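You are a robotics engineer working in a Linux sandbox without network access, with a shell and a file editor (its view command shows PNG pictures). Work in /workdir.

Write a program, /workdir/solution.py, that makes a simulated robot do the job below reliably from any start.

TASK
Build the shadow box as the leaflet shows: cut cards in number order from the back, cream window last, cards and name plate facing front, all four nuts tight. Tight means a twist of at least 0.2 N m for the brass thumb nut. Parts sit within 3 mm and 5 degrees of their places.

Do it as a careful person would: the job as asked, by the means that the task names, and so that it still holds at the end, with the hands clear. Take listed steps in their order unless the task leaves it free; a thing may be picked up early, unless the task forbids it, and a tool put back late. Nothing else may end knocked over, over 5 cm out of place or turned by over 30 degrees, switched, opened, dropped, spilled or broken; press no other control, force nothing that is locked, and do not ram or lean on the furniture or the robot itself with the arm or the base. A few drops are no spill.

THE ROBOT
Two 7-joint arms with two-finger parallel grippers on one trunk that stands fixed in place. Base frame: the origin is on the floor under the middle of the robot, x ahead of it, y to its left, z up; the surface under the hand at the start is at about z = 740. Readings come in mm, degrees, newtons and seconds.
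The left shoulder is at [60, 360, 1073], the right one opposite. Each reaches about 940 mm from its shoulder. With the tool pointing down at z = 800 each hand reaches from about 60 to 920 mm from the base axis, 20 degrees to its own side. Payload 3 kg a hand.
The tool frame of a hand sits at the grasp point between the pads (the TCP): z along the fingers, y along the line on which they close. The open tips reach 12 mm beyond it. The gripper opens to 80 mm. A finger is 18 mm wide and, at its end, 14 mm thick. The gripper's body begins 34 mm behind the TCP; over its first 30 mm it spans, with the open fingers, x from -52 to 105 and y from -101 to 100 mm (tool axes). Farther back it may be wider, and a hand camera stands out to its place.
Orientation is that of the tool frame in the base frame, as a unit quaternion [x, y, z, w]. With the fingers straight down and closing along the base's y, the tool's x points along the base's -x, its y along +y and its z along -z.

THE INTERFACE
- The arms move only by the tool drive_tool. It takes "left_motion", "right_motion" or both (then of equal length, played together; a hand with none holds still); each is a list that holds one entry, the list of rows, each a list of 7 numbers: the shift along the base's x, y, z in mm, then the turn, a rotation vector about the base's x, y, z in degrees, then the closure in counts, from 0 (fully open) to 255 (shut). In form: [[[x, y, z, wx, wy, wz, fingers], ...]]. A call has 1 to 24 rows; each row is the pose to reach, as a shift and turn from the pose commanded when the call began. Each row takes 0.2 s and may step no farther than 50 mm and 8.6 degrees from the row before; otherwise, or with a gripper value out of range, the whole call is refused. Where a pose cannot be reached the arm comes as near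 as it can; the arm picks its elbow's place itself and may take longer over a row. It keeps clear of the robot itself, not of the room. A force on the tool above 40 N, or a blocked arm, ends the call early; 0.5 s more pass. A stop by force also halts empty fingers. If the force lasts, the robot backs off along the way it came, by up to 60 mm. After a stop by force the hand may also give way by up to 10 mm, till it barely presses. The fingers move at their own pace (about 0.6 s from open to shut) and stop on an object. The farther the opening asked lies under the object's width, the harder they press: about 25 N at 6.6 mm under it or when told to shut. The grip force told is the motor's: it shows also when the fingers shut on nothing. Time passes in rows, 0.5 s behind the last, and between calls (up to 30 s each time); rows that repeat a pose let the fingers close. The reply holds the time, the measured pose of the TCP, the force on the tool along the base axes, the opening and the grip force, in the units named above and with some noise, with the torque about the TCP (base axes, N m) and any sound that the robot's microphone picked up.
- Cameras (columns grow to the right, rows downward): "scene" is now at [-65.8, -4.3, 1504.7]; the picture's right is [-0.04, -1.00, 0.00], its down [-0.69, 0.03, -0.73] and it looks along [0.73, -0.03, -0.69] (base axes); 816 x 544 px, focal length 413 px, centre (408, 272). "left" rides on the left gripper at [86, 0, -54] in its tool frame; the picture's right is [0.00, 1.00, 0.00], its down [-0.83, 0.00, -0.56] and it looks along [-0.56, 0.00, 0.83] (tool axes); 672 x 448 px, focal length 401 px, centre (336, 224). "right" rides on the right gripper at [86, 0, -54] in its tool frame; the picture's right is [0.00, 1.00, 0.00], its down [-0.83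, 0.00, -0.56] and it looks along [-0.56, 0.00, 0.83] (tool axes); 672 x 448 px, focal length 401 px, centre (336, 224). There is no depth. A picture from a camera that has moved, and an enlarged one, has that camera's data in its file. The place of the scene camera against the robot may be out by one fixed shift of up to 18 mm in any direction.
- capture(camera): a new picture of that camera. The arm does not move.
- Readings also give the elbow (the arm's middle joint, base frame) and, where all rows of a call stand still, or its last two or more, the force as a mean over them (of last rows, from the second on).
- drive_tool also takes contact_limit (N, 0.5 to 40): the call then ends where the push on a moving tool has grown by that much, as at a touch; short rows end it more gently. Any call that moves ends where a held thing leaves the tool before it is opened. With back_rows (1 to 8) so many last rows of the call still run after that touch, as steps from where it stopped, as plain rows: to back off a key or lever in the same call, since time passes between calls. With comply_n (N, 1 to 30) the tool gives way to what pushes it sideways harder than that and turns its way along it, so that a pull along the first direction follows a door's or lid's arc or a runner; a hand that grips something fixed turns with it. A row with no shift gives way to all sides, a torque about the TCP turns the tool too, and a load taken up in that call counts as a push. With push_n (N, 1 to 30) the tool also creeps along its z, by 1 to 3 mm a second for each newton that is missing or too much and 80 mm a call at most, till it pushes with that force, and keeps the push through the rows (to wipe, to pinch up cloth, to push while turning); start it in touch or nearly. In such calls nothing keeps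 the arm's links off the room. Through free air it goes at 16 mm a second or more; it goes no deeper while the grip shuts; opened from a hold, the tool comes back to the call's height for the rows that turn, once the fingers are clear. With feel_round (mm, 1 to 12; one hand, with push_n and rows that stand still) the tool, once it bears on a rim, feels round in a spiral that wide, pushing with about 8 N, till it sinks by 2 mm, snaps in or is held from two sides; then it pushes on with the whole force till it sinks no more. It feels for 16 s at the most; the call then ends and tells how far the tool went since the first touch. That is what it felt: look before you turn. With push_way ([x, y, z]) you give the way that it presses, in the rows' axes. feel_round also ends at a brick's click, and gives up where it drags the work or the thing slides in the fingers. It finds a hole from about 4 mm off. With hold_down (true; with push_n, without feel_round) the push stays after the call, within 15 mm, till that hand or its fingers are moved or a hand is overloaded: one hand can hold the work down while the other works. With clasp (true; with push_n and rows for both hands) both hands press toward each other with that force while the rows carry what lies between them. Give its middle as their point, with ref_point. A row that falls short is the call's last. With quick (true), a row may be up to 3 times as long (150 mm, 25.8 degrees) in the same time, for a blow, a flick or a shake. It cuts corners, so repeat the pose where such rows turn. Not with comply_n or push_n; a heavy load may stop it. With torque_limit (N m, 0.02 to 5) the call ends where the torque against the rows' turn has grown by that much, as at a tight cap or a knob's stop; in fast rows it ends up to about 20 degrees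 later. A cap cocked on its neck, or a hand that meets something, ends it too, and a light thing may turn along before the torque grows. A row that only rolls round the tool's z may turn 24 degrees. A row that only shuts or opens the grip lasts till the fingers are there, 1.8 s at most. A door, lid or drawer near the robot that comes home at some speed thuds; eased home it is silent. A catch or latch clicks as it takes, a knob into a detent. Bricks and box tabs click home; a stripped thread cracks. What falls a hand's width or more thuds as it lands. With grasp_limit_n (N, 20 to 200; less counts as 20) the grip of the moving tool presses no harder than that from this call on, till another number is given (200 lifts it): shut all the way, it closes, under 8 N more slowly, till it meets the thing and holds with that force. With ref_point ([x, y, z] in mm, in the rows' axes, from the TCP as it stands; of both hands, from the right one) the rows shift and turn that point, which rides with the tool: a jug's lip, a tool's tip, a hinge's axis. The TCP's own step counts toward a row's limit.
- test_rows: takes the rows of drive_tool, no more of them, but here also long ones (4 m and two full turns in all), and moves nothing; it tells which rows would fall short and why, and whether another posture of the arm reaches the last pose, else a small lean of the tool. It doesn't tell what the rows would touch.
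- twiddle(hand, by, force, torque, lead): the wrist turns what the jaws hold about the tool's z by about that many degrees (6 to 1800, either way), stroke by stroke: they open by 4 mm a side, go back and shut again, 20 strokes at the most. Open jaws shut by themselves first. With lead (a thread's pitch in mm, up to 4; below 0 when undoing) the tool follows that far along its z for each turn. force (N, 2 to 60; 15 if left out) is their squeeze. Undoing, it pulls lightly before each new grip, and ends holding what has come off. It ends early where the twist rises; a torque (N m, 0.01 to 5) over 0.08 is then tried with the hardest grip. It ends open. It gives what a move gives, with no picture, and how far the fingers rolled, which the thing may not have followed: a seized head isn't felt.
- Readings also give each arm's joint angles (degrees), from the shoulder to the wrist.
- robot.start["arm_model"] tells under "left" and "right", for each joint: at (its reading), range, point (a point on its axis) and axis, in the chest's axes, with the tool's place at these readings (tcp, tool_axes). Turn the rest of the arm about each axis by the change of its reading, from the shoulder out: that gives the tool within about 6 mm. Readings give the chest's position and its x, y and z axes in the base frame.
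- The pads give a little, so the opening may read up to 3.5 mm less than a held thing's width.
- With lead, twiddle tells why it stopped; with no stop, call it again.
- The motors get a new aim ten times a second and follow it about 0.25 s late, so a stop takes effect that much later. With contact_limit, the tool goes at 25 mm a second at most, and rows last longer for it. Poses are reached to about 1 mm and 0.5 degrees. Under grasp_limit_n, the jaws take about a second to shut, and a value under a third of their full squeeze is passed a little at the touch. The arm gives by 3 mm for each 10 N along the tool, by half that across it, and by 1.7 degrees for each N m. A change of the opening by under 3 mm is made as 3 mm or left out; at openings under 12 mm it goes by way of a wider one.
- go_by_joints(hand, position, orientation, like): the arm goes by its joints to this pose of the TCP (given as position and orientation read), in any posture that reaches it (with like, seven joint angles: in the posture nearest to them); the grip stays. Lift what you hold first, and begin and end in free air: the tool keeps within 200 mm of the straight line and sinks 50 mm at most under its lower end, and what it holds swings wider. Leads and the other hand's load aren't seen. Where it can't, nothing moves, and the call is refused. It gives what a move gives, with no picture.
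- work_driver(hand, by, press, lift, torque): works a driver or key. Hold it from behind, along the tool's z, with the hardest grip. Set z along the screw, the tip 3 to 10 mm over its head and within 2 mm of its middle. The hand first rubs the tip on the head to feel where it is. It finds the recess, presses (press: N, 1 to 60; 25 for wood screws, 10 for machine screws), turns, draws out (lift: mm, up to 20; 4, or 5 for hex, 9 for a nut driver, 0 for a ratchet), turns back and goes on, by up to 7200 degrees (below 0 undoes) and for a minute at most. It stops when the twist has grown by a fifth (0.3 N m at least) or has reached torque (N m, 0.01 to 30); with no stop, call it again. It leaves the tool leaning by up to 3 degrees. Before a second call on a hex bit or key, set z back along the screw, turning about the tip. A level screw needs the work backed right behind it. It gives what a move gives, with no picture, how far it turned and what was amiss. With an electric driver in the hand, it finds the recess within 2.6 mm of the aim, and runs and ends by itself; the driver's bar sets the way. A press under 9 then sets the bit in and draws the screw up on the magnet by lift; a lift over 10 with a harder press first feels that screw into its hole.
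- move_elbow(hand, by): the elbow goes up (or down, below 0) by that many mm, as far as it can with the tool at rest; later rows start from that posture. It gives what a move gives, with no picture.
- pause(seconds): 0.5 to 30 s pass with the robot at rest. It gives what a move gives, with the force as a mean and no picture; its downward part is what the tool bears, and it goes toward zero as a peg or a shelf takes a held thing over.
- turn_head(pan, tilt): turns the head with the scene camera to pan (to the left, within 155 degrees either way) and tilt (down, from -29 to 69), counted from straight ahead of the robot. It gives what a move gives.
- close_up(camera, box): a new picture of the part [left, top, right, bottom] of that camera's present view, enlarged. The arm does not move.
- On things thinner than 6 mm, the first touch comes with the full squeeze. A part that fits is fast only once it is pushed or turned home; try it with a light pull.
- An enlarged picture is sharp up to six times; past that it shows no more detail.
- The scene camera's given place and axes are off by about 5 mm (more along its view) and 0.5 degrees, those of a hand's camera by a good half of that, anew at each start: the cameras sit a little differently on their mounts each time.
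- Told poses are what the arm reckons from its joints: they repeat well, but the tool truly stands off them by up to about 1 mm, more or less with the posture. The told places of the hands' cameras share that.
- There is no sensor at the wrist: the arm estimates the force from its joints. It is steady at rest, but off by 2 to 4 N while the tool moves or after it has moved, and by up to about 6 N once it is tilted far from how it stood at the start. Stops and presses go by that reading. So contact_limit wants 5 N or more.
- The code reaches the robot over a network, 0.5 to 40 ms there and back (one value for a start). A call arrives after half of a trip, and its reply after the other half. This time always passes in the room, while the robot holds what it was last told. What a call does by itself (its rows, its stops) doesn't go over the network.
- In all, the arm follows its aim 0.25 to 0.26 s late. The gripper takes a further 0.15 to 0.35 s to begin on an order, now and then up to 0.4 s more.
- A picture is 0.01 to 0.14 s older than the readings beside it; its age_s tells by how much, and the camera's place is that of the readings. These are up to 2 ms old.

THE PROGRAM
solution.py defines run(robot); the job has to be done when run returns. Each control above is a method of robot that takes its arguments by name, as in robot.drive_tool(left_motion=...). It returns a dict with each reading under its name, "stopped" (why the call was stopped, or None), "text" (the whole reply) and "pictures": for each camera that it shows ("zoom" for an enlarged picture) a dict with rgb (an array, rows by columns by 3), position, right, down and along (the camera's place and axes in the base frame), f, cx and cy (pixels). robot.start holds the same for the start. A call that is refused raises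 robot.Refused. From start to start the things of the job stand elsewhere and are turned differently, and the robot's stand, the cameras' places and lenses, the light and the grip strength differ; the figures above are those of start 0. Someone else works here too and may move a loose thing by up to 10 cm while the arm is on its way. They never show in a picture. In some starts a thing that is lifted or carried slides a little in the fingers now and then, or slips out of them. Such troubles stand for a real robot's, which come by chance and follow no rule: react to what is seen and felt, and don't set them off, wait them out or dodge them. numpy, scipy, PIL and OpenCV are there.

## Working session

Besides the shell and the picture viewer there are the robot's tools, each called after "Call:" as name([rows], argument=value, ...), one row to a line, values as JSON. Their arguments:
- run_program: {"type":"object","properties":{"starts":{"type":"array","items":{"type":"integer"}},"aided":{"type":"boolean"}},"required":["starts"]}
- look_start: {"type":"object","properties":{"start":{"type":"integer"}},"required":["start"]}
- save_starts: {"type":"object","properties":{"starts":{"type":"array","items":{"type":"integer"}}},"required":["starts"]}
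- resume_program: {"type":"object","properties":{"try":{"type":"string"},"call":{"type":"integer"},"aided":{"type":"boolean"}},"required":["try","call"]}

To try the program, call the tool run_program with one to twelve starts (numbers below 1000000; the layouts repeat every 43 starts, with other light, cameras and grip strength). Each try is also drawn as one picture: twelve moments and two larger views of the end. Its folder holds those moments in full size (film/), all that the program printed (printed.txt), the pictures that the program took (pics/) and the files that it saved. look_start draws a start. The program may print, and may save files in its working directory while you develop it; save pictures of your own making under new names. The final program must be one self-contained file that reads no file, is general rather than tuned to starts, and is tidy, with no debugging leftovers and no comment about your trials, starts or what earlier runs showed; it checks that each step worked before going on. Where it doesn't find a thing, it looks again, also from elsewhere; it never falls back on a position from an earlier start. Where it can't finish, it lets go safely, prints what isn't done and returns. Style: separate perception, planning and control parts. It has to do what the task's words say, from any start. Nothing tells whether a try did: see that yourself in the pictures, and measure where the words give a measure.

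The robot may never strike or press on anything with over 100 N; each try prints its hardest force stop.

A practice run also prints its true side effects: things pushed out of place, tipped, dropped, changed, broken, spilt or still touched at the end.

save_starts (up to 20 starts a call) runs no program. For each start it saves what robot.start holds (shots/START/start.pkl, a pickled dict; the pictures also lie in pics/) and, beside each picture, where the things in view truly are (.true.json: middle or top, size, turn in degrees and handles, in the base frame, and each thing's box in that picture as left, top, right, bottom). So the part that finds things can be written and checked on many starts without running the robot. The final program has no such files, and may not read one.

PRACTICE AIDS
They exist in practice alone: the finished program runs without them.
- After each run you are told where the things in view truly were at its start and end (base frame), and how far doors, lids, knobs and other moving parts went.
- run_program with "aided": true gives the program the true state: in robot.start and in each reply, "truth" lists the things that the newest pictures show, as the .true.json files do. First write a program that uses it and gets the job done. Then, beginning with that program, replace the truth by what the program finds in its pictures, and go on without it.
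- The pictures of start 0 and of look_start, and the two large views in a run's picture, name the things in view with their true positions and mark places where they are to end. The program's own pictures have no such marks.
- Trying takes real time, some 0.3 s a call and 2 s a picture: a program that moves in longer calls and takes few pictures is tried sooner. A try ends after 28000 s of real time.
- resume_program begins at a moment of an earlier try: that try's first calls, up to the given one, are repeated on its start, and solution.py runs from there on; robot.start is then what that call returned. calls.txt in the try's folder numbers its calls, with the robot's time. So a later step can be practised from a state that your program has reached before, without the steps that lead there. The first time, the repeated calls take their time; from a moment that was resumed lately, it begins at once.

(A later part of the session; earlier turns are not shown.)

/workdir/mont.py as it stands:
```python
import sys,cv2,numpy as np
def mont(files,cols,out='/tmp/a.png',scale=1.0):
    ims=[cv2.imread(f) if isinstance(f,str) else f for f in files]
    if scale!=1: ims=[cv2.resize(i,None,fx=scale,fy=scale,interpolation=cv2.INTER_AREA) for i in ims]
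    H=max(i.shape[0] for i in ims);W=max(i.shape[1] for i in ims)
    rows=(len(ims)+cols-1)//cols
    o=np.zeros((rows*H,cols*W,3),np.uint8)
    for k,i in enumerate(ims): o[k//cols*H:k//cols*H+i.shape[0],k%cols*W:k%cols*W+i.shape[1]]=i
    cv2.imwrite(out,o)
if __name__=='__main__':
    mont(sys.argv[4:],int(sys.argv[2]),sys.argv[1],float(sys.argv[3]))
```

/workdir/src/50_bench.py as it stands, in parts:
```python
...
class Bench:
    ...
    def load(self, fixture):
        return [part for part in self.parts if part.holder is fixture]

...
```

```bash
cd /workdir && grep -v " side\|  base" runs/015_start26/printed.txt | head -80; cd runs/015_start26/o; python3 ../../../mont.py /tmp/a.png 2 1 0353_scene_m.jpg 0354_right_m.jpg 0361_scene_m.jpg 0362_right_m.jpg 0374_scene_m.jpg 0375_right_m.jpg
```

```text
[259 t=358] measure ['0258_scene', '0259_left'] sway [-0.04 -0.02 -0.18] [0.33 0.01 0.44]
       white card 8 0.75 [-0.    0.4  -0.16  0.   -2.91 -0.02]
       rack 0.82 [ 0.28  0.13  0.    0.    0.   -0.06]
[269 t=370] track base () ['0268_scene', '0269_left'] 0.89 [ 513.26 -189.51   -0.14] moved [0.04 0.13 0.  ] 0.2s
[269 t=370] measure ['0268_scene', '0269_left'] sway [-0.5  -0.91 -1.07] [-0.05 -0.02  0.66]
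       white card 8 0.95 [-0.38  0.27  0.64 -0.1   0.52 -0.2 ]
[270 t=372] miss [[0.93, 0.04, 0.27], [0.46, 0.04, 0.19]] [-0.7 -0.8  2.4]
[271 t=374] entry 0.13486542746932173 [0.  0.6 2.7]
[272 t=378] seat 0.534865427469299 [-1.6  0.3  0.9]
[277 t=382] measure ['0276_scene', '0277_left'] sway [-0.2   0.06 -0.14] [0.23 0.11 0.33]
       white card 8 0.94 [ 0.48 -0.08 -0.54 -0.03  0.1   0.26]
[277 t=382] check 0.9416666666666667 (np.float64(1.1970654138530559), np.float64(0.335806426169742))
[277 t=382] MARK s9
[280 t=386] measure ['0279_scene', '0280_left'] sway [ 0.1  -0.01  0.03] [ 0.4  -0.29  0.42]
       pink card 9 0.98 [-0.06  0.22  0.01 -0.02  0.09 -0.01]
       rack 0.73 [ 0.1  -0.07  0.    0.    0.    0.02]
[290 t=398] track base () ['0289_scene', '0290_left'] 0.83 [ 513.37 -189.61   -0.15] moved [ 0.17 -0.19 -0.02] 0.3s
[290 t=398] measure ['0289_scene', '0290_left'] sway [-0.24 -0.35 -0.33] [-0.12 -0.07  0.42]
       pink card 9 0.97 [-0.54  0.01  0.11  0.02  0.47 -0.11]
[291 t=400] miss [[-0.33, 0.06, -0.54], [-0.16, 0.05, -0.75]] [-0.2  1.7  1.8]
[292 t=402] entry 0.3171210177199555 [ 0.  -1.7  2.2]
[293 t=407] seat 0.21712101771993275 [-1.5  0.   2.7]
[298 t=410] measure ['0297_scene', '0298_left'] sway [-0.21 -0.08 -0.03] [0.01 0.06 0.48]
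       pink card 9 0.96 [ 0.06 -0.17 -0.54  0.12  0.03  0.19]
[298 t=410] check 0.9553571428571429 (np.float64(0.6887350046882009), np.float64(0.24447805136307735))
[298 t=410] MARK s10
[301 t=413] measure ['0300_scene', '0301_left'] sway [-0.1  -0.07  0.05] [ 0.66 -0.28  1.11]
       green card 10 0.94 [-0.1   0.68 -0.13 -0.01 -0.1   0.02]
       rack 0.78 [0.1  0.5  0.   0.   0.   0.03]
[311 t=425] track base () ['0310_scene', '0311_left'] 0.88 [ 513.2  -189.51   -0.16] moved [-0.12  0.04  0.  ] 0.2s
[311 t=425] measure ['0310_scene', '0311_left'] sway [-0.38 -0.62 -0.43] [-0.07 -0.08  0.51]
       green card 10 0.95 [-0.72  0.03  0.05 -0.19  0.57  0.04]
[312 t=426] miss [[0.11, -0.3, -0.16], [-0.02, -0.3, -0.28]] [1.  0.7 0.9]
[313 t=429] entry 0.038528039959146554 [-0.2 -1.7  1.5]
[314 t=433] seat 0.33852803995921477 [-1.7 -2.1  2.4]
[319 t=437] measure ['0318_scene', '0319_left'] sway [-0.13  0.01 -0.17] [ 0.15 -0.1   0.35]
       green card 10 0.97 [ 0.38 -0.37 -0.37 -0.07  0.13  0.15]
[319 t=437] check 0.9652173913043478 (np.float64(0.9022348163828623), np.float64(0.21100408811086405))
[319 t=437] MARK s11
[322 t=441] measure ['0321_scene', '0322_left'] sway [-0.19 -0.02  0.73] [ 0.2  -0.28  0.87]
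       cream window 0.66 [ 0.04  0.22 -0.01  0.04 -1.63  0.43]
       rack 0.77 [ 0.02  0.05  0.    0.    0.   -0.  ]
[332 t=453] track base () ['0331_scene', '0332_left'] 0.86 [ 513.46 -189.65   -0.14] moved [ 0.18 -0.06 -0.04] 0.3s
[332 t=453] measure ['0331_scene', '0332_left'] sway [-0.55 -0.56 -0.47] [0.05 0.19 0.6 ]
       cream window 0.94 [-0.88  0.03  1.19 -0.02  0.73 -0.  ]
[333 t=454] miss [[0.02, 0.07, -1.09], [-0.01, 0.06, -1.19]] [ 1.9 -1.6  2.5]
[334 t=457] entry -0.009309735810916209 [-0.4  1.5  1.2]
[335 t=461] seat 1.1906902641891293 [0.7 0.2 4.4]
[340 t=464] measure ['0339_scene', '0340_left'] sway [0.   0.02 0.17] [ 0.2  -0.22  0.63]
       cream window 0.98 [-0.31  0.41  0.35  0.03  0.52  0.16]
[340 t=464] check 0.9844961240310077 (np.float64(0.5657299133262453), np.float64(0.5577493294591358))
[340 t=464] MARK s12
[344 t=472] measure ['0343_scene', '0344_right'] sway [-0.08 -0.08 -0.3 ] [-0.24  0.15 -0.24]
       name plate 0.99 [ 0.26  0.55  0.28 -0.04 -1.5  -0.09]
       tray 0.78 [-0.17  0.38  0.    0.    0.   -0.05]
[354 t=485] track base () ['0353_scene', '0354_right'] 0.94 [ 513.46 -189.89   -0.15] moved [ 0.01 -0.14 -0.01] 0.2s
[354 t=485] measure ['0353_scene', '0354_right'] sway [ 0.1   0.08 -0.1 ] [ 0.02 -0.47  0.34]
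       name plate 0.98 [ 0.12  0.02  0.06  0.06 -0.   -0.42]
[355 t=486] miss [[0.64, 0.26, 0.35], [0.82, 0.26, 0.53]] [ 0.7  3.  -0.1]
[356 t=488] entry -0.3428502196853742 [-0.6 -0.1 -1.5]
[357 t=488] seat 0.7571497803146485 [-0.4 -0.2  2.8]
[362 t=492] measure ['0361_scene', '0362_right'] sway [ 0.12  0.08 -0.06] [ 0.08 -0.28  0.07]
       name plate 0.78 [ 0.19 -0.21 -0.61 -0.14  0.1  -0.07]
[362 t=492] check 0.7788461538461539 (np.float64(0.6739091201512316), np.float64(0.2025751394369857))
[362 t=492] MARK s13
[365 t=497] measure ['0364_scene', '0365_right'] sway [-0.08  0.04 -0.3 ] [-0.23  0.63 -0.38]
       top plate 0.97 [-0.17  0.25  0.34  0.09 -0.   -0.04]
       tray 0.93 [ 0.29  0.12  0.    0.    0.   -0.03]
[375 t=508] track base () ['0374_scene', '0375_right'] 0.94 [ 513.58 -189.93   -0.12] moved [ 0.37 -0.14 -0.02] 0.3s
[375 t=508] measure ['0374_scene', '0375_right'] sway [ 0.05  0.27 -0.1 ] [0.05 0.06 0.3 ]
       top plate 0.98 [-0.4  -0.08 -0.44 -0.07  0.73 -0.19]
[376 t=510] miss [[0.32, -0.71, 0.14], [0.2, -0.71, 0.29], [0.32, -0.62, -0.19], [0.2, -0.62, -0.05]] [ 0.9  0.  -2. ]
[377 t=511] entry -0.5463841967024337 [ 1.3  0.4 -2.1]
[378 t=512] seat 2.9536158032975663 [-1.7  1.3  6.4]
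Traceback (most recent call last):
  File "solution.py", line 1431, in run
```

View /tmp/a.png

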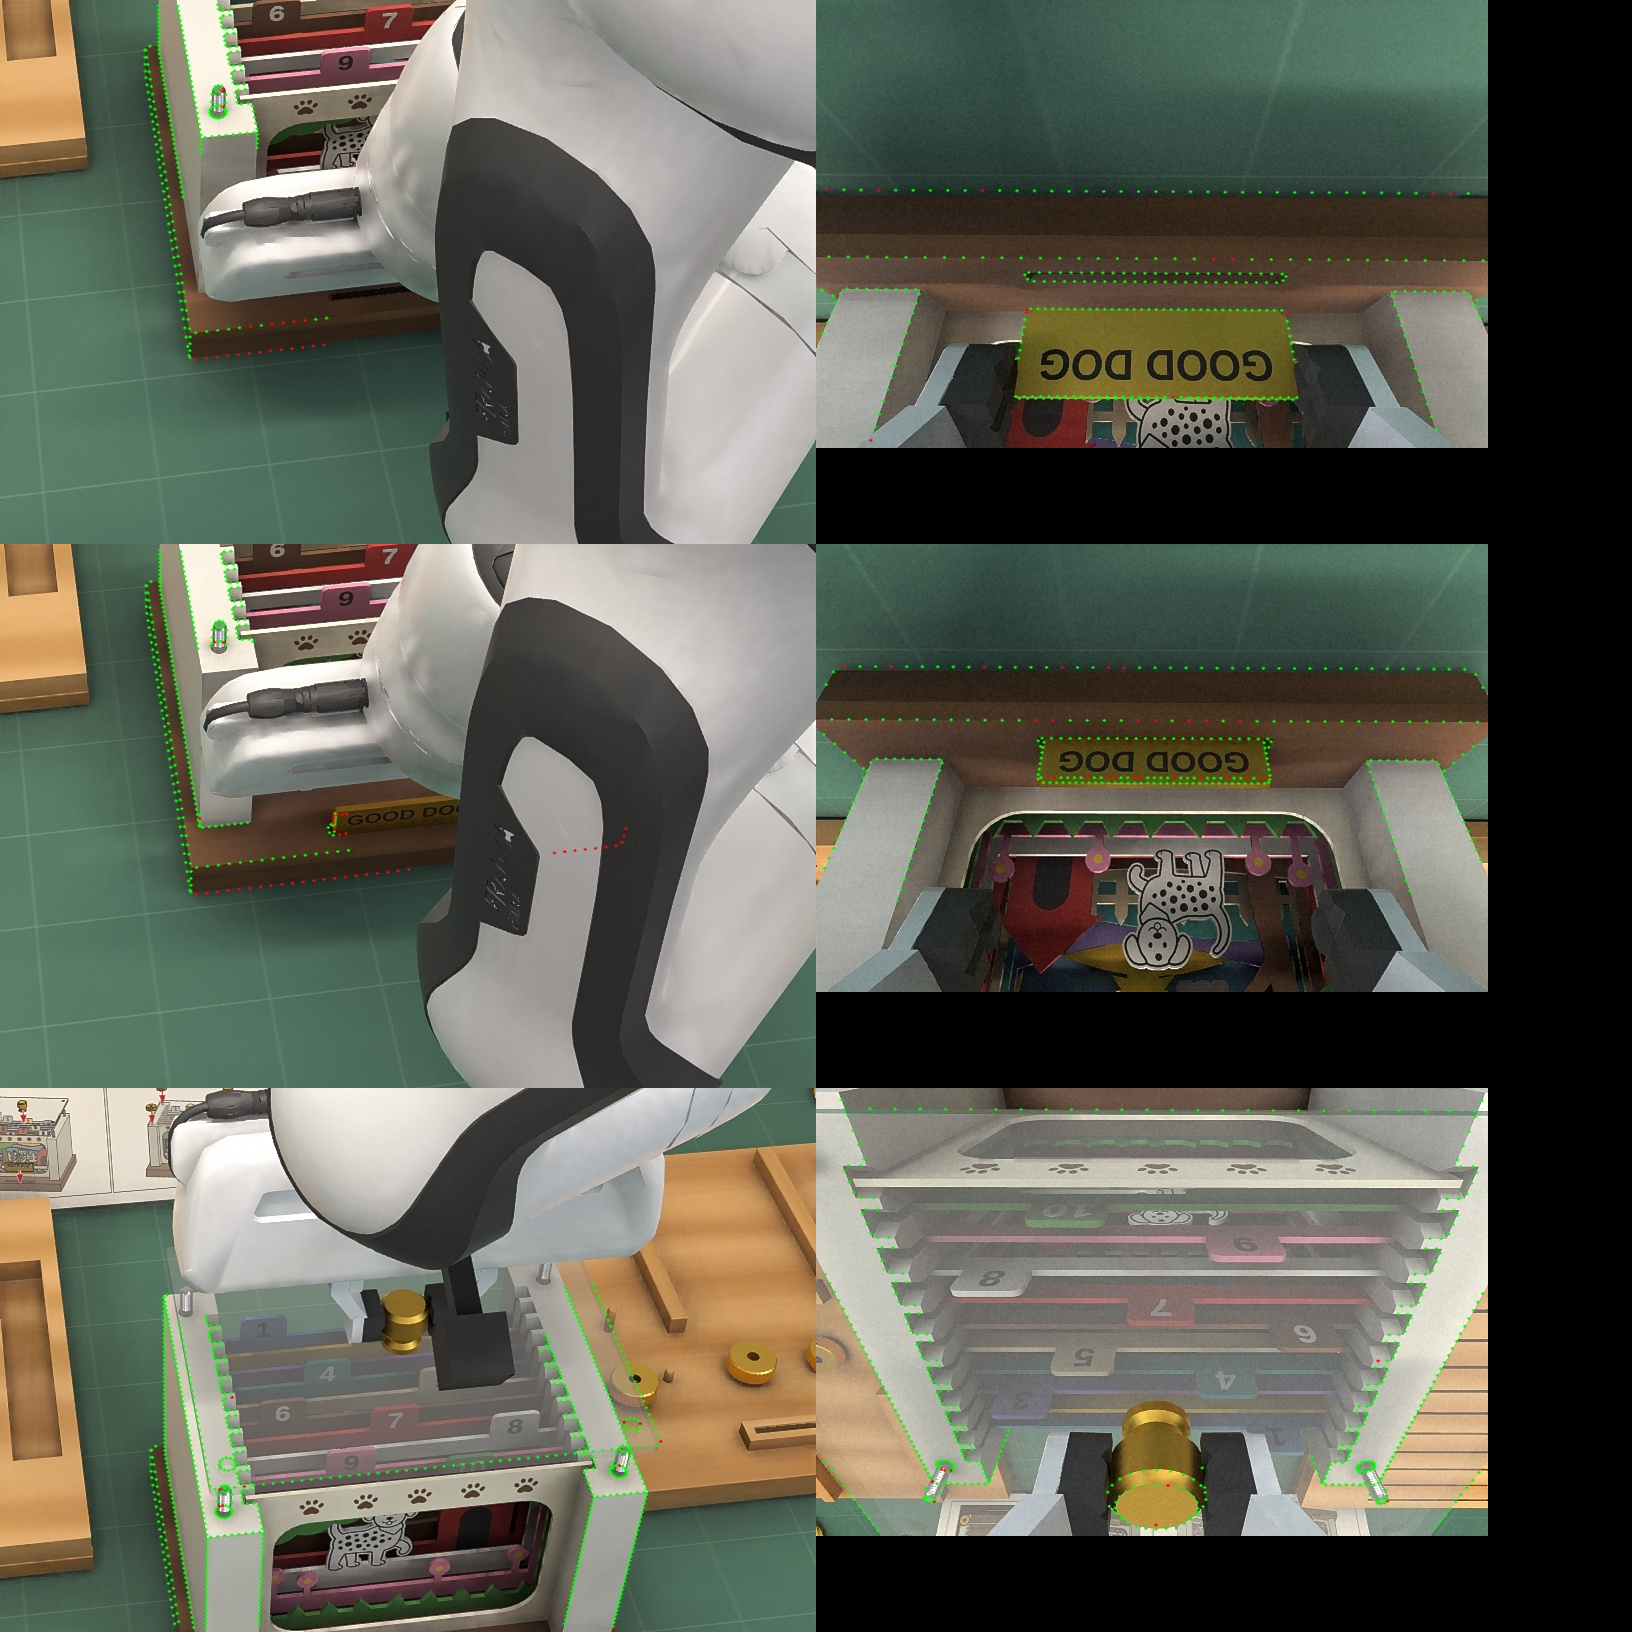

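```bash
cd /workdir && python3 -c "
import cv2
im=cv2.imread('runs/015_start26/film.png'); cv2.imwrite('/tmp/a.png',cv2.resize(im[600:],None,fx=1.4,fy=1.4))"; grep -h "top plate" -A8 shots/0/pics/000_scene.true.json | head -30; python3 - <<'EOF'
import json
for t in json.load(open('/workdir/shots/0/pics/000_scene.true.json'))['things']:
    if 'card' not in t['name'] or 'cream' in t['name'] or 'red' in t['name']: print(t)
EOF
```

```text
{"time_s": 0.0, "things": [{"name": "shadow box base", "centre": [723.0, 22.0, 814.0], "size": [206.0, 176.0, 149.0], "yaw": -170.0, "tilt": 0, "foot_top_z": [740.0, 889.0], "box": [347, 206, 428, 309]}, {"name": "grooved side", "centre": [715.0, 172.0, 808.0], "size": [24.0, 150.0, 112.0], "yaw": 90.0, "tilt": 0, "foot_top_z": [752.0, 864.0], "box": [312, 223, 334, 293]}, {"name": "grooved side", "centre": [715.0, -369.0, 814.0], "size": [24.0, 150.0, 112.0], "yaw": -90.0, "tilt": 0, "foot_top_z": [758.0, 870.0], "box": [524, 215, 559, 286]}, {"name": "blue cut card", "centre": [787.0, 287.0, 807.0], "size": [154.0, 2.0, 111.0], "yaw": -90.0, "tilt": 2, "foot_top_z": [752.0, 863.0], "box": [249, 226, 314, 255]}, {"name": "yellow cut card", "centre": [622.0, 287.0, 807.0], "size": [154.0, 2.0, 111.0], "yaw": -90.0, "tilt": 2, "foot_top_z": [752.0, 863.0], "box": [232, 269, 307, 302]}, {"name": "purple cut card", "centre": [717.0, 287.0, 807.0], "size": [154.0, 2.0, 111.0], "yaw": -90.0, "tilt": 2, "foot_top_z": [752.0, 863.0], "box": [242, 242, 312, 273]}, {"name": "teal cut card", "centre": [835.0, 287.0, 807.0], "size": [154.0, 2.0, 111.0], "yaw": -90.0, "tilt": 2, "foot_top_z": [752.0, 863.0], "box": [253, 214, 316, 244]}, {"name": "beige cut card", "centre": [670.0, 287.0, 807.0], "size": [154.0, 2.0, 111.0], "yaw": -90.0, "tilt": 2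, "foot_top_z": [752.0, 863.0], "box": [237, 255, 310, 288]}, {"name": "brown cut card", "centre": [764.0, 287.0, 807.0], "size": [154.0, 2.0, 111.0], "yaw": -90.0, "tilt": 2, "foot_top_z": [752.0, 863.0], "box": [247, 231, 313, 261]}, {"name": "red cut card", "centre": [599.0, 287.0, 807.0], "size": [154.0, 2.0, 111.0], "yaw": -90.0, "tilt": 2, "foot_top_z": [752.0, 863.0], "box": [229, 277, 306, 310]}, {"name": "white cut card", "centre": [693.0, 287.0, 807.0], "size": [154.0, 2.0, 111.0], "yaw": -90.0, "tilt": 2, "foot_top_z": [752.0, 863.0], "box": [240, 248, 311, 281]}, {"name": "pink cut card", "centre": [811.0, 287.0, 807.0], "size": [154.0, 2.0, 111.0], "yaw": -90.0, "tilt": 2, "foot_top_z": [752.0, 863.0], "box": [251, 220, 315, 249]}, {"name": "green cut card", "centre": [646.0, 287.0, 808.0], "size": [154.0, 2.0, 111.0], "yaw": -90.0, "tilt": 2, "foot_top_z": [752.0, 863.0], "box": [234, 262, 308, 293]}, {"name": "cream window card", "centre": [740.0, 287.0, 808.0], "size": [154.0, 2.0, 111.0], "yaw": -90.0, "tilt": 1, "foot_top_z": [752.0, 863.0], "box": [243, 236, 313, 267]}, {"name": "clear top plate", "centre": [763.0, -238.0, 784.0], "size": [192.0, 150.0, 28.0], "yaw": -90.0, "tilt": 0, "foot_top_z": [770.0, 798.0], "box": [444, 234, 525, 274]}, {"name": "brass name plate", "centre": [610.0, -238.0, 769.0], "size": [70.0, 3.0, 22.0], "yaw": -90.0, "tilt": 0, "foot_top_z": [758.0, 780.0], "box": [479, 291, 509, 297]}]}
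{'name': 'shadow box base', 'centre': [723.0, 22.0, 814.0], 'size': [206.0, 176.0, 149.0], 'yaw': -170.0, 'tilt': 0, 'foot_top_z': [740.0, 889.0], 'box': [347, 206, 428, 309]}
{'name': 'grooved side', 'centre': [715.0, 172.0, 808.0], 'size': [24.0, 150.0, 112.0], 'yaw': 90.0, 'tilt': 0, 'foot_top_z': [752.0, 864.0], 'box': [312, 223, 334, 293]}
{'name': 'grooved side', 'centre': [715.0, -369.0, 814.0], 'size': [24.0, 150.0, 112.0], 'yaw': -90.0, 'tilt': 0, 'foot_top_z': [758.0, 870.0], 'box': [524, 215, 559, 286]}
{'name': 'red cut card', 'centre': [599.0, 287.0, 807.0], 'size': [154.0, 2.0, 111.0], 'yaw': -90.0, 'tilt': 2, 'foot_top_z': [752.0, 863.0], 'box': [229, 277, 306, 310]}
{'name': 'cream window card', 'centre': [740.0, 287.0, 808.0], 'size': [154.0, 2.0, 111.0], 'yaw': -90.0, 'tilt': 1, 'foot_top_z': [752.0, 863.0], 'box': [243, 236, 313, 267]}
{'name': 'clear top plate', 'centre': [763.0, -238.0, 784.0], 'size': [192.0, 150.0, 28.0], 'yaw': -90.0, 'tilt': 0, 'foot_top_z': [770.0, 798.0], 'box': [444, 234, 525, 274]}
{'name': 'brass name plate', 'centre': [610.0, -238.0, 769.0], 'size': [70.0, 3.0, 22.0], 'yaw': -90.0, 'tilt': 0, 'foot_top_z': [758.0, 780.0], 'box': [479, 291, 509, 297]}
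```

View /tmp/a.png

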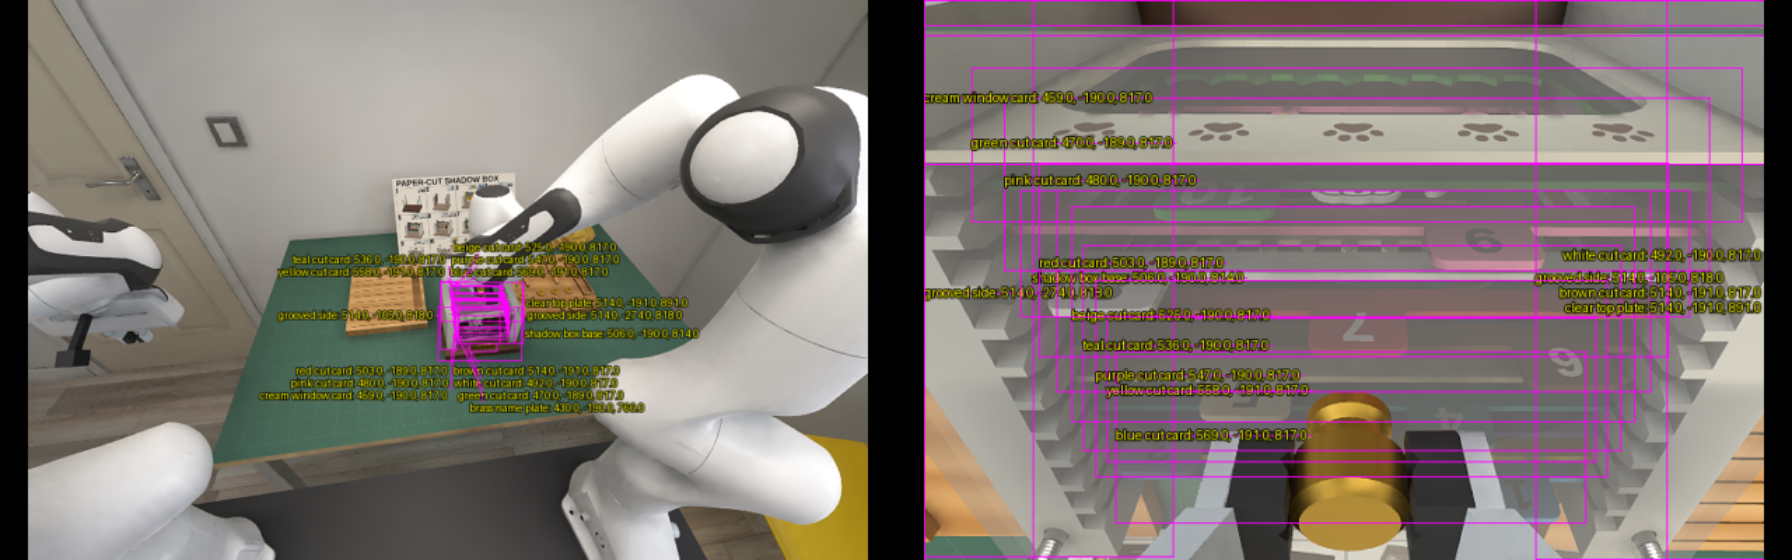

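```bash
cd /workdir; ls; wc -l src/*.py; cat src/00_head.py src/10_geometry.py src/20_parts.py
```

```text
__pycache__
build.py
d1.py
d2.py
d3.py
d4.py
dev.py
dims.py
dims2.py
dims3.py
geo.py
harness.py
kin.py
lib0.py
lib1.py
mont.py
off.py
pics
runs
shots
solution.py
src
start0
t_cal.py
t_cal2.py
t_col.py
t_disc.py
t_find.py
t_fing.py
t_tray.py
tab.py
   15 src/00_head.py
  148 src/10_geometry.py
  141 src/20_parts.py
  221 src/30_fitting.py
   86 src/40_finding.py
  228 src/50_bench.py
  191 src/60_planning.py
  136 src/70_control.py
  175 src/80_job.py
 1341 total
"""Builds the paper-cut shadow box with two arms."""

import copy
import functools
import itertools
import math
from dataclasses import dataclass

import cv2
import numpy as np
from numpy.linalg import inv, norm
from scipy.ndimage import gaussian_filter1d
from scipy.optimize import linear_sum_assignment
from scipy.spatial.transform import Rotation

# ======================================================================================
# Geometry: poses are 4 x 4 matrices, lengths are mm and angles are degrees
# ======================================================================================


def twist(x=0.0, y=0.0, z=0.0, roll=0.0, pitch=0.0, yaw=0.0):
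    """The pose made of a shift and a rotation vector."""
    pose = np.eye(4)
    pose[:3, :3] = Rotation.from_rotvec([roll, pitch, yaw], degrees=True).as_matrix()
    pose[:3, 3] = x, y, z
    return pose


def untwist(pose):
    """The shift and the rotation vector of a pose."""
    return np.r_[pose[:3, 3], Rotation.from_matrix(pose[:3, :3]).as_rotvec(degrees=True)]


def apply(pose, points):
    return np.asarray(points, float) @ pose[:3, :3].T + pose[:3, 3]


def shifted(pose, x=0.0, y=0.0, z=0.0):
    """The pose moved along the robot's axes."""
    return twist(x, y, z) @ pose


def raised(pose, height):
    """The pose lifted to at least that height."""
    return shifted(pose, z=max(0.0, height - pose[2, 3]))


def heading(pose):
    return math.degrees(math.atan2(pose[1, 0], pose[0, 0]))


def upright(pose):
    """The pose with its place and heading, but without its tilt."""
    return twist(*pose[:3, 3], yaw=heading(pose))


def wrap(angle):
    return (angle + 180.0) % 360.0 - 180.0


def gap(a, b):
    """Distance and angle between two poses."""
    step = untwist(inv(a) @ b)
    return norm(step[:3]), norm(step[3:])


def between(a, b, step=None, count=None):
    """Poses on the straight way from `a` to `b`, at most `step` mm and 7 degrees apart."""
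    distance, angle = gap(a, b)
    count = count or max(1, math.ceil(distance / step), math.ceil(angle / 7))
    whole = untwist(inv(a) @ b)
    return [a @ twist(*whole * (i + 1) / count) for i in range(count)]


def unit(vectors):
    return vectors / np.maximum(norm(vectors, axis=-1, keepdims=True), 1e-9)


class Shape:
    """Sample points on the edges of a thing, and the solid blocks that hide what is behind."""

    def __init__(self, spacing=3.0):
        self.spacing = spacing
        self.points = np.zeros((0, 3))
        self.tangents = np.zeros((0, 3))
        self.bulges = np.zeros(0)
        self.faces = np.zeros((0, 2, 3))
        self.blocks = []

    def _add(self, points, tangents, bulge=0.0, faces=0.0):
        self.points = np.vstack([self.points, points])
        self.tangents = np.vstack([self.tangents, np.broadcast_to(tangents, points.shape)])
        self.bulges = np.r_[self.bulges, np.broadcast_to(bulge, len(points))]
        self.faces = np.vstack([self.faces, np.broadcast_to(faces, (len(points), 2, 3))])
        return self

    def line(self, a, b, bulge=0.0, faces=0.0):
        a, b = np.array(a, float), np.array(b, float)
        count = max(1, round(norm(b - a) / self.spacing))
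        along = (np.arange(count) + 0.5) / count
        return self._add(a + along[:, None] * (b - a), unit(b - a), bulge, faces)

    def rim(self, a, b, outward, thickness):
        """A stretch of a thin sheet's rim in the y-z plane; it shows only as an outline."""
        for side in (-1, 1):
            x = side * thickness / 2
            self.line((x, *a), (x, *b), faces=[(side, 0, 0), (0, *outward)])
        return self

    def path(self, *corners):
        for a, b in zip(corners, corners[1:]):
            self.line(a, b)
        return self

    def rectangle(self, xs, ys, z):
        (x0, x1), (y0, y1) = xs, ys
        return self.path((x0, y0, z), (x1, y0, z), (x1, y1, z), (x0, y1, z), (x0, y0, z))

    def ring(self, x, y, z, radius, count=16):
        angle = np.arange(count) * 2 * np.pi / count
        cos, sin, zero = np.cos(angle), np.sin(angle), np.zeros(count)
        return self._add(np.c_[cos, sin, zero] * radius + (x, y, z), np.c_[-sin, cos, zero])

    def post(self, x, y, zs, radius):
        """The two outlines of an upright cylinder, which depend on the point of view."""
        for bulge in (radius, -radius):
            self.line((x, y, zs[0]), (x, y, zs[1]), bulge)
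        return self

    def solid(self, xs, ys, zs):
        self.blocks.append((np.eye(4), np.array([xs, ys, zs], float).T))
        return self

    def slab(self, xs, ys, zs):
        """A solid block with its top and upright edges."""
        for x, y in itertools.product(xs, ys):
            self.line((x, y, zs[0]), (x, y, zs[1]))
        return self.rectangle(xs, ys, zs[1]).solid(xs, ys, zs)

    def include(self, other, pose):
        self.blocks += [(pose @ frame, bounds) for frame, bounds in other.blocks]
        turn = pose[:3, :3].T
        return self._add(apply(pose, other.points), other.tangents @ turn, other.bulges,
                         other.faces @ turn)


class Body:
    """A pose being estimated: `expected` is the guess and `slack` its spread in six axes."""

    def __init__(self, shape, pose, slack=None):
        self.shape = shape
        self.pose = self.expected = pose
        self.slack = None if slack is None else np.array(slack, float)

    def expect(self, pose, slack):
        self.pose = self.expected = pose
        self.slack = np.array(slack, float)
        return self

    def blocks(self):
        return [(self.pose @ frame, bounds) for frame, bounds in self.shape.blocks]


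# ======================================================================================
# The kit: each shape has x to the back, y to the left and its origin at the bottom
# ======================================================================================

TABLE_Z = 740.0
TABLE = Body(Shape(), twist(z=TABLE_Z))

RODS = [(62.0, 87.0), (62.0, -87.0), (-62.0, 87.0), (-62.0, -87.0)]
BASE_TOP = 22.0
ROD_TOP = 149.0
SIDE_HEIGHT = 112.0
SIDE_MIDDLE = -3.0
GROOVES = [55.0 - 11.0 * k for k in range(11)]
CARD_THICKNESS = 1.5
CARD_FACES = (-CARD_THICKNESS / 2, CARD_THICKNESS / 2)
CARD_EDGE = 77.0
CARD_SHOULDER = 98.5
CARD_HEIGHT = 110.6
NAME_HEIGHT = 22.0
PLATE_THICKNESS = 5.0
KNOB_TOP = 28.3
NUT_HEIGHT = 10.0
RACK_TOP = 26.0
POCKET = twist(-1.5, -115.0, 12.0)

# The cards from the back: name, place of the numbered tab, and colour.
CARDS = [("blue card 1", 52, (70, 115, 165)), ("yellow card 2", 0, (170, 140, 35)),
         ("purple card 3", -52, (100, 70, 145)), ("teal card 4", 26, (25, 100, 105)),
         ("beige card 5", -26, (165, 150, 120)), ("brown card 6", 52, (70, 42, 28)),
         ("red card 7", 0, (150, 40, 35)), ("white card 8", -52, (175, 170, 165)),
         ("pink card 9", 26, (165, 85, 120)), ("green card 10", -26, (50, 115, 45)),
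         ("cream window", None, (170, 160, 140))]
CARD_NAMES = [name for name, _, _ in CARDS]

# Where the parts are kept in the rack and in the tray.
RACK_SLOTS = [twist(-119.7 + 23.6 * i, 0.0, 12.0, pitch=1.8) for i in range(len(CARDS))]
RACK_SIDE = POCKET @ twist(y=-SIDE_MIDDLE)
TRAY_SIDE = twist(-48.0, -134.0, 18.0, yaw=180)
TRAY_PLATE = twist(z=30.0)
TRAY_NAME = twist(-153.5, 0.0, 18.3)
TRAY_NUTS = [twist(-103.7, y, 20.2) for y in (66.0, 20.0, -26.0, -72.0)]

# Where they go on the base.
BOX_SIDES = [twist(0.0, 87.0, BASE_TOP), twist(0.0, -87.0, BASE_TOP, yaw=180)]
BOX_CARDS = [twist(x, 0.0, BASE_TOP) for x in GROOVES]
BOX_NAME = twist(-84.0, 0.0, 14.0)
BOX_PLATE = twist(z=BASE_TOP + SIDE_HEIGHT)
BOX_NUTS = [twist(x, y, BASE_TOP + SIDE_HEIGHT + PLATE_THICKNESS) for x, y in RODS]


def pads_shape():
    """The black pads of the fully open fingers, in the tool frame."""
    shape = Shape(0.8)
    for side in (1, -1):
        shape.path((9, side * 40.3, 9.3), (9, side * 49.3, 9.3), (9, side * 49.5, -4.9),
                   (-4, side * 49, -5))
    return shape


def slot_shape():
    return Shape(3).rectangle((-87, -81), (-37, 37), BASE_TOP)


def base_shape():
    xs, ys = (-96, 80), (-103, 103)
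    shape = Shape(5).slab(xs, ys, (0, BASE_TOP)).rectangle(xs, ys, 0.3)
    for x, y in RODS:
        shape.post(x, y, (BASE_TOP + 2, ROD_TOP - 1), 3).ring(x, y, ROD_TOP, 2, 8)
    return shape.include(slot_shape(), np.eye(4))


def side_shape():
    top = SIDE_HEIGHT
    shape = Shape(3).solid((-75, 75), (-9, 9), (0, top)).solid((-75, 75), (-15, 0), (0, top - 8))
    shape.path((-59, -15, top), (-75, -15, top), (-75, 9, top), (75, 9, top), (75, -15, top),
               (59, -15, top))
    shape.path((-75, -15, 0), (-75, 9, 0), (75, 9, 0), (75, -15, 0))
    for x, y in itertools.product((-75, 75), (-15, 9)):
        shape.line((x, y, 0), (x, y, top))
    for x in (-62, 62):
        shape.ring(x, 0, top, 3.5)
    for x in GROOVES:
        shape.path((x - 4, -15, top), (x - 4, -9, top), (x + 4, -9, top), (x + 4, -15, top))
    return shape


def crest_shape(tab):
    """The top edge of a card, with its tab."""
    shape, low, high = Shape(2), CARD_SHOULDER, CARD_HEIGHT
    if tab is None:
        return shape.rim((-CARD_EDGE, high), (CARD_EDGE, high), (0, 1), CARD_THICKNESS)
    shape.rim((tab - 8, high), (tab + 8, high), (0, 1), CARD_THICKNESS)
    for side in (-1, 1):
        y = tab + 11 * side
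        shape.rim((y, low), (side * CARD_EDGE, low), (0, 1), CARD_THICKNESS)
        shape.rim((y, low + 1), (y, high - 2), (side, 0), CARD_THICKNESS)
    return shape.solid(CARD_FACES, (tab - 11, tab + 11), (low - 1, high))


def card_shape(tab):
    shape = crest_shape(tab)
    height = CARD_HEIGHT if tab is None else CARD_SHOULDER
    for side in (-1, 1):
        shape.rim((side * CARD_EDGE, 0), (side * CARD_EDGE, height), (side, 0), CARD_THICKNESS)
    shape.rim((-CARD_EDGE, 0), (CARD_EDGE, 0), (0, -1), CARD_THICKNESS)
    return shape.solid(CARD_FACES, (-CARD_EDGE, CARD_EDGE), (0, height))


def name_shape():
    xs, ys = (-1.6, 1.6), (-35, 35)
    return Shape(2).slab(xs, ys, (0, NAME_HEIGHT)).rectangle(xs, ys, 0)


def plate_shape():
    shape = Shape(4).rectangle((-75, 75), (-96, 96), PLATE_THICKNESS)
    for x, y in RODS:
        shape.ring(x, y, PLATE_THICKNESS, 3.5, 12)
    shape.ring(0, 0, KNOB_TOP, 9, 24).ring(0, 0, KNOB_TOP - 2, 11, 24).post(0, 0, (16, 26), 11)
    return shape.solid((-7.5, 7.5), (-7.5, 7.5), (PLATE_THICKNESS, KNOB_TOP))


def nut_shape():
    shape = Shape(1.5).ring(0, 0, NUT_HEIGHT, 12.2, 32).ring(0, 0, NUT_HEIGHT, 3, 12)
    return shape.post(0, 0, (1, NUT_HEIGHT - 1), 12.8).solid((-8, 8), (-8, 8), (0, NUT_HEIGHT))


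def rack_shape():
    xs, ys = (-133, 133), (-137, 93.5)
    shape = Shape(5).slab(xs, ys, (0, RACK_TOP)).rectangle(xs, ys, 0.3)
    return shape.rectangle((-77.5, 74.5), (-128, -102), RACK_TOP)


def tray_shape():
    xs, ys = (-180, 84), (-153, 109)
    shape = Shape(5).slab(xs, ys, (0, 18)).rectangle(xs, ys, 0.3)
    for y in (-50, 50):
        shape.rectangle((-70, 70), (y - 4.8, y + 4.8), 30)
    shape.slab((-160, -146), (-41, 41), (18, 26))
    return shape.solid((-129, 33), (-149, -113), (18, 26))
```

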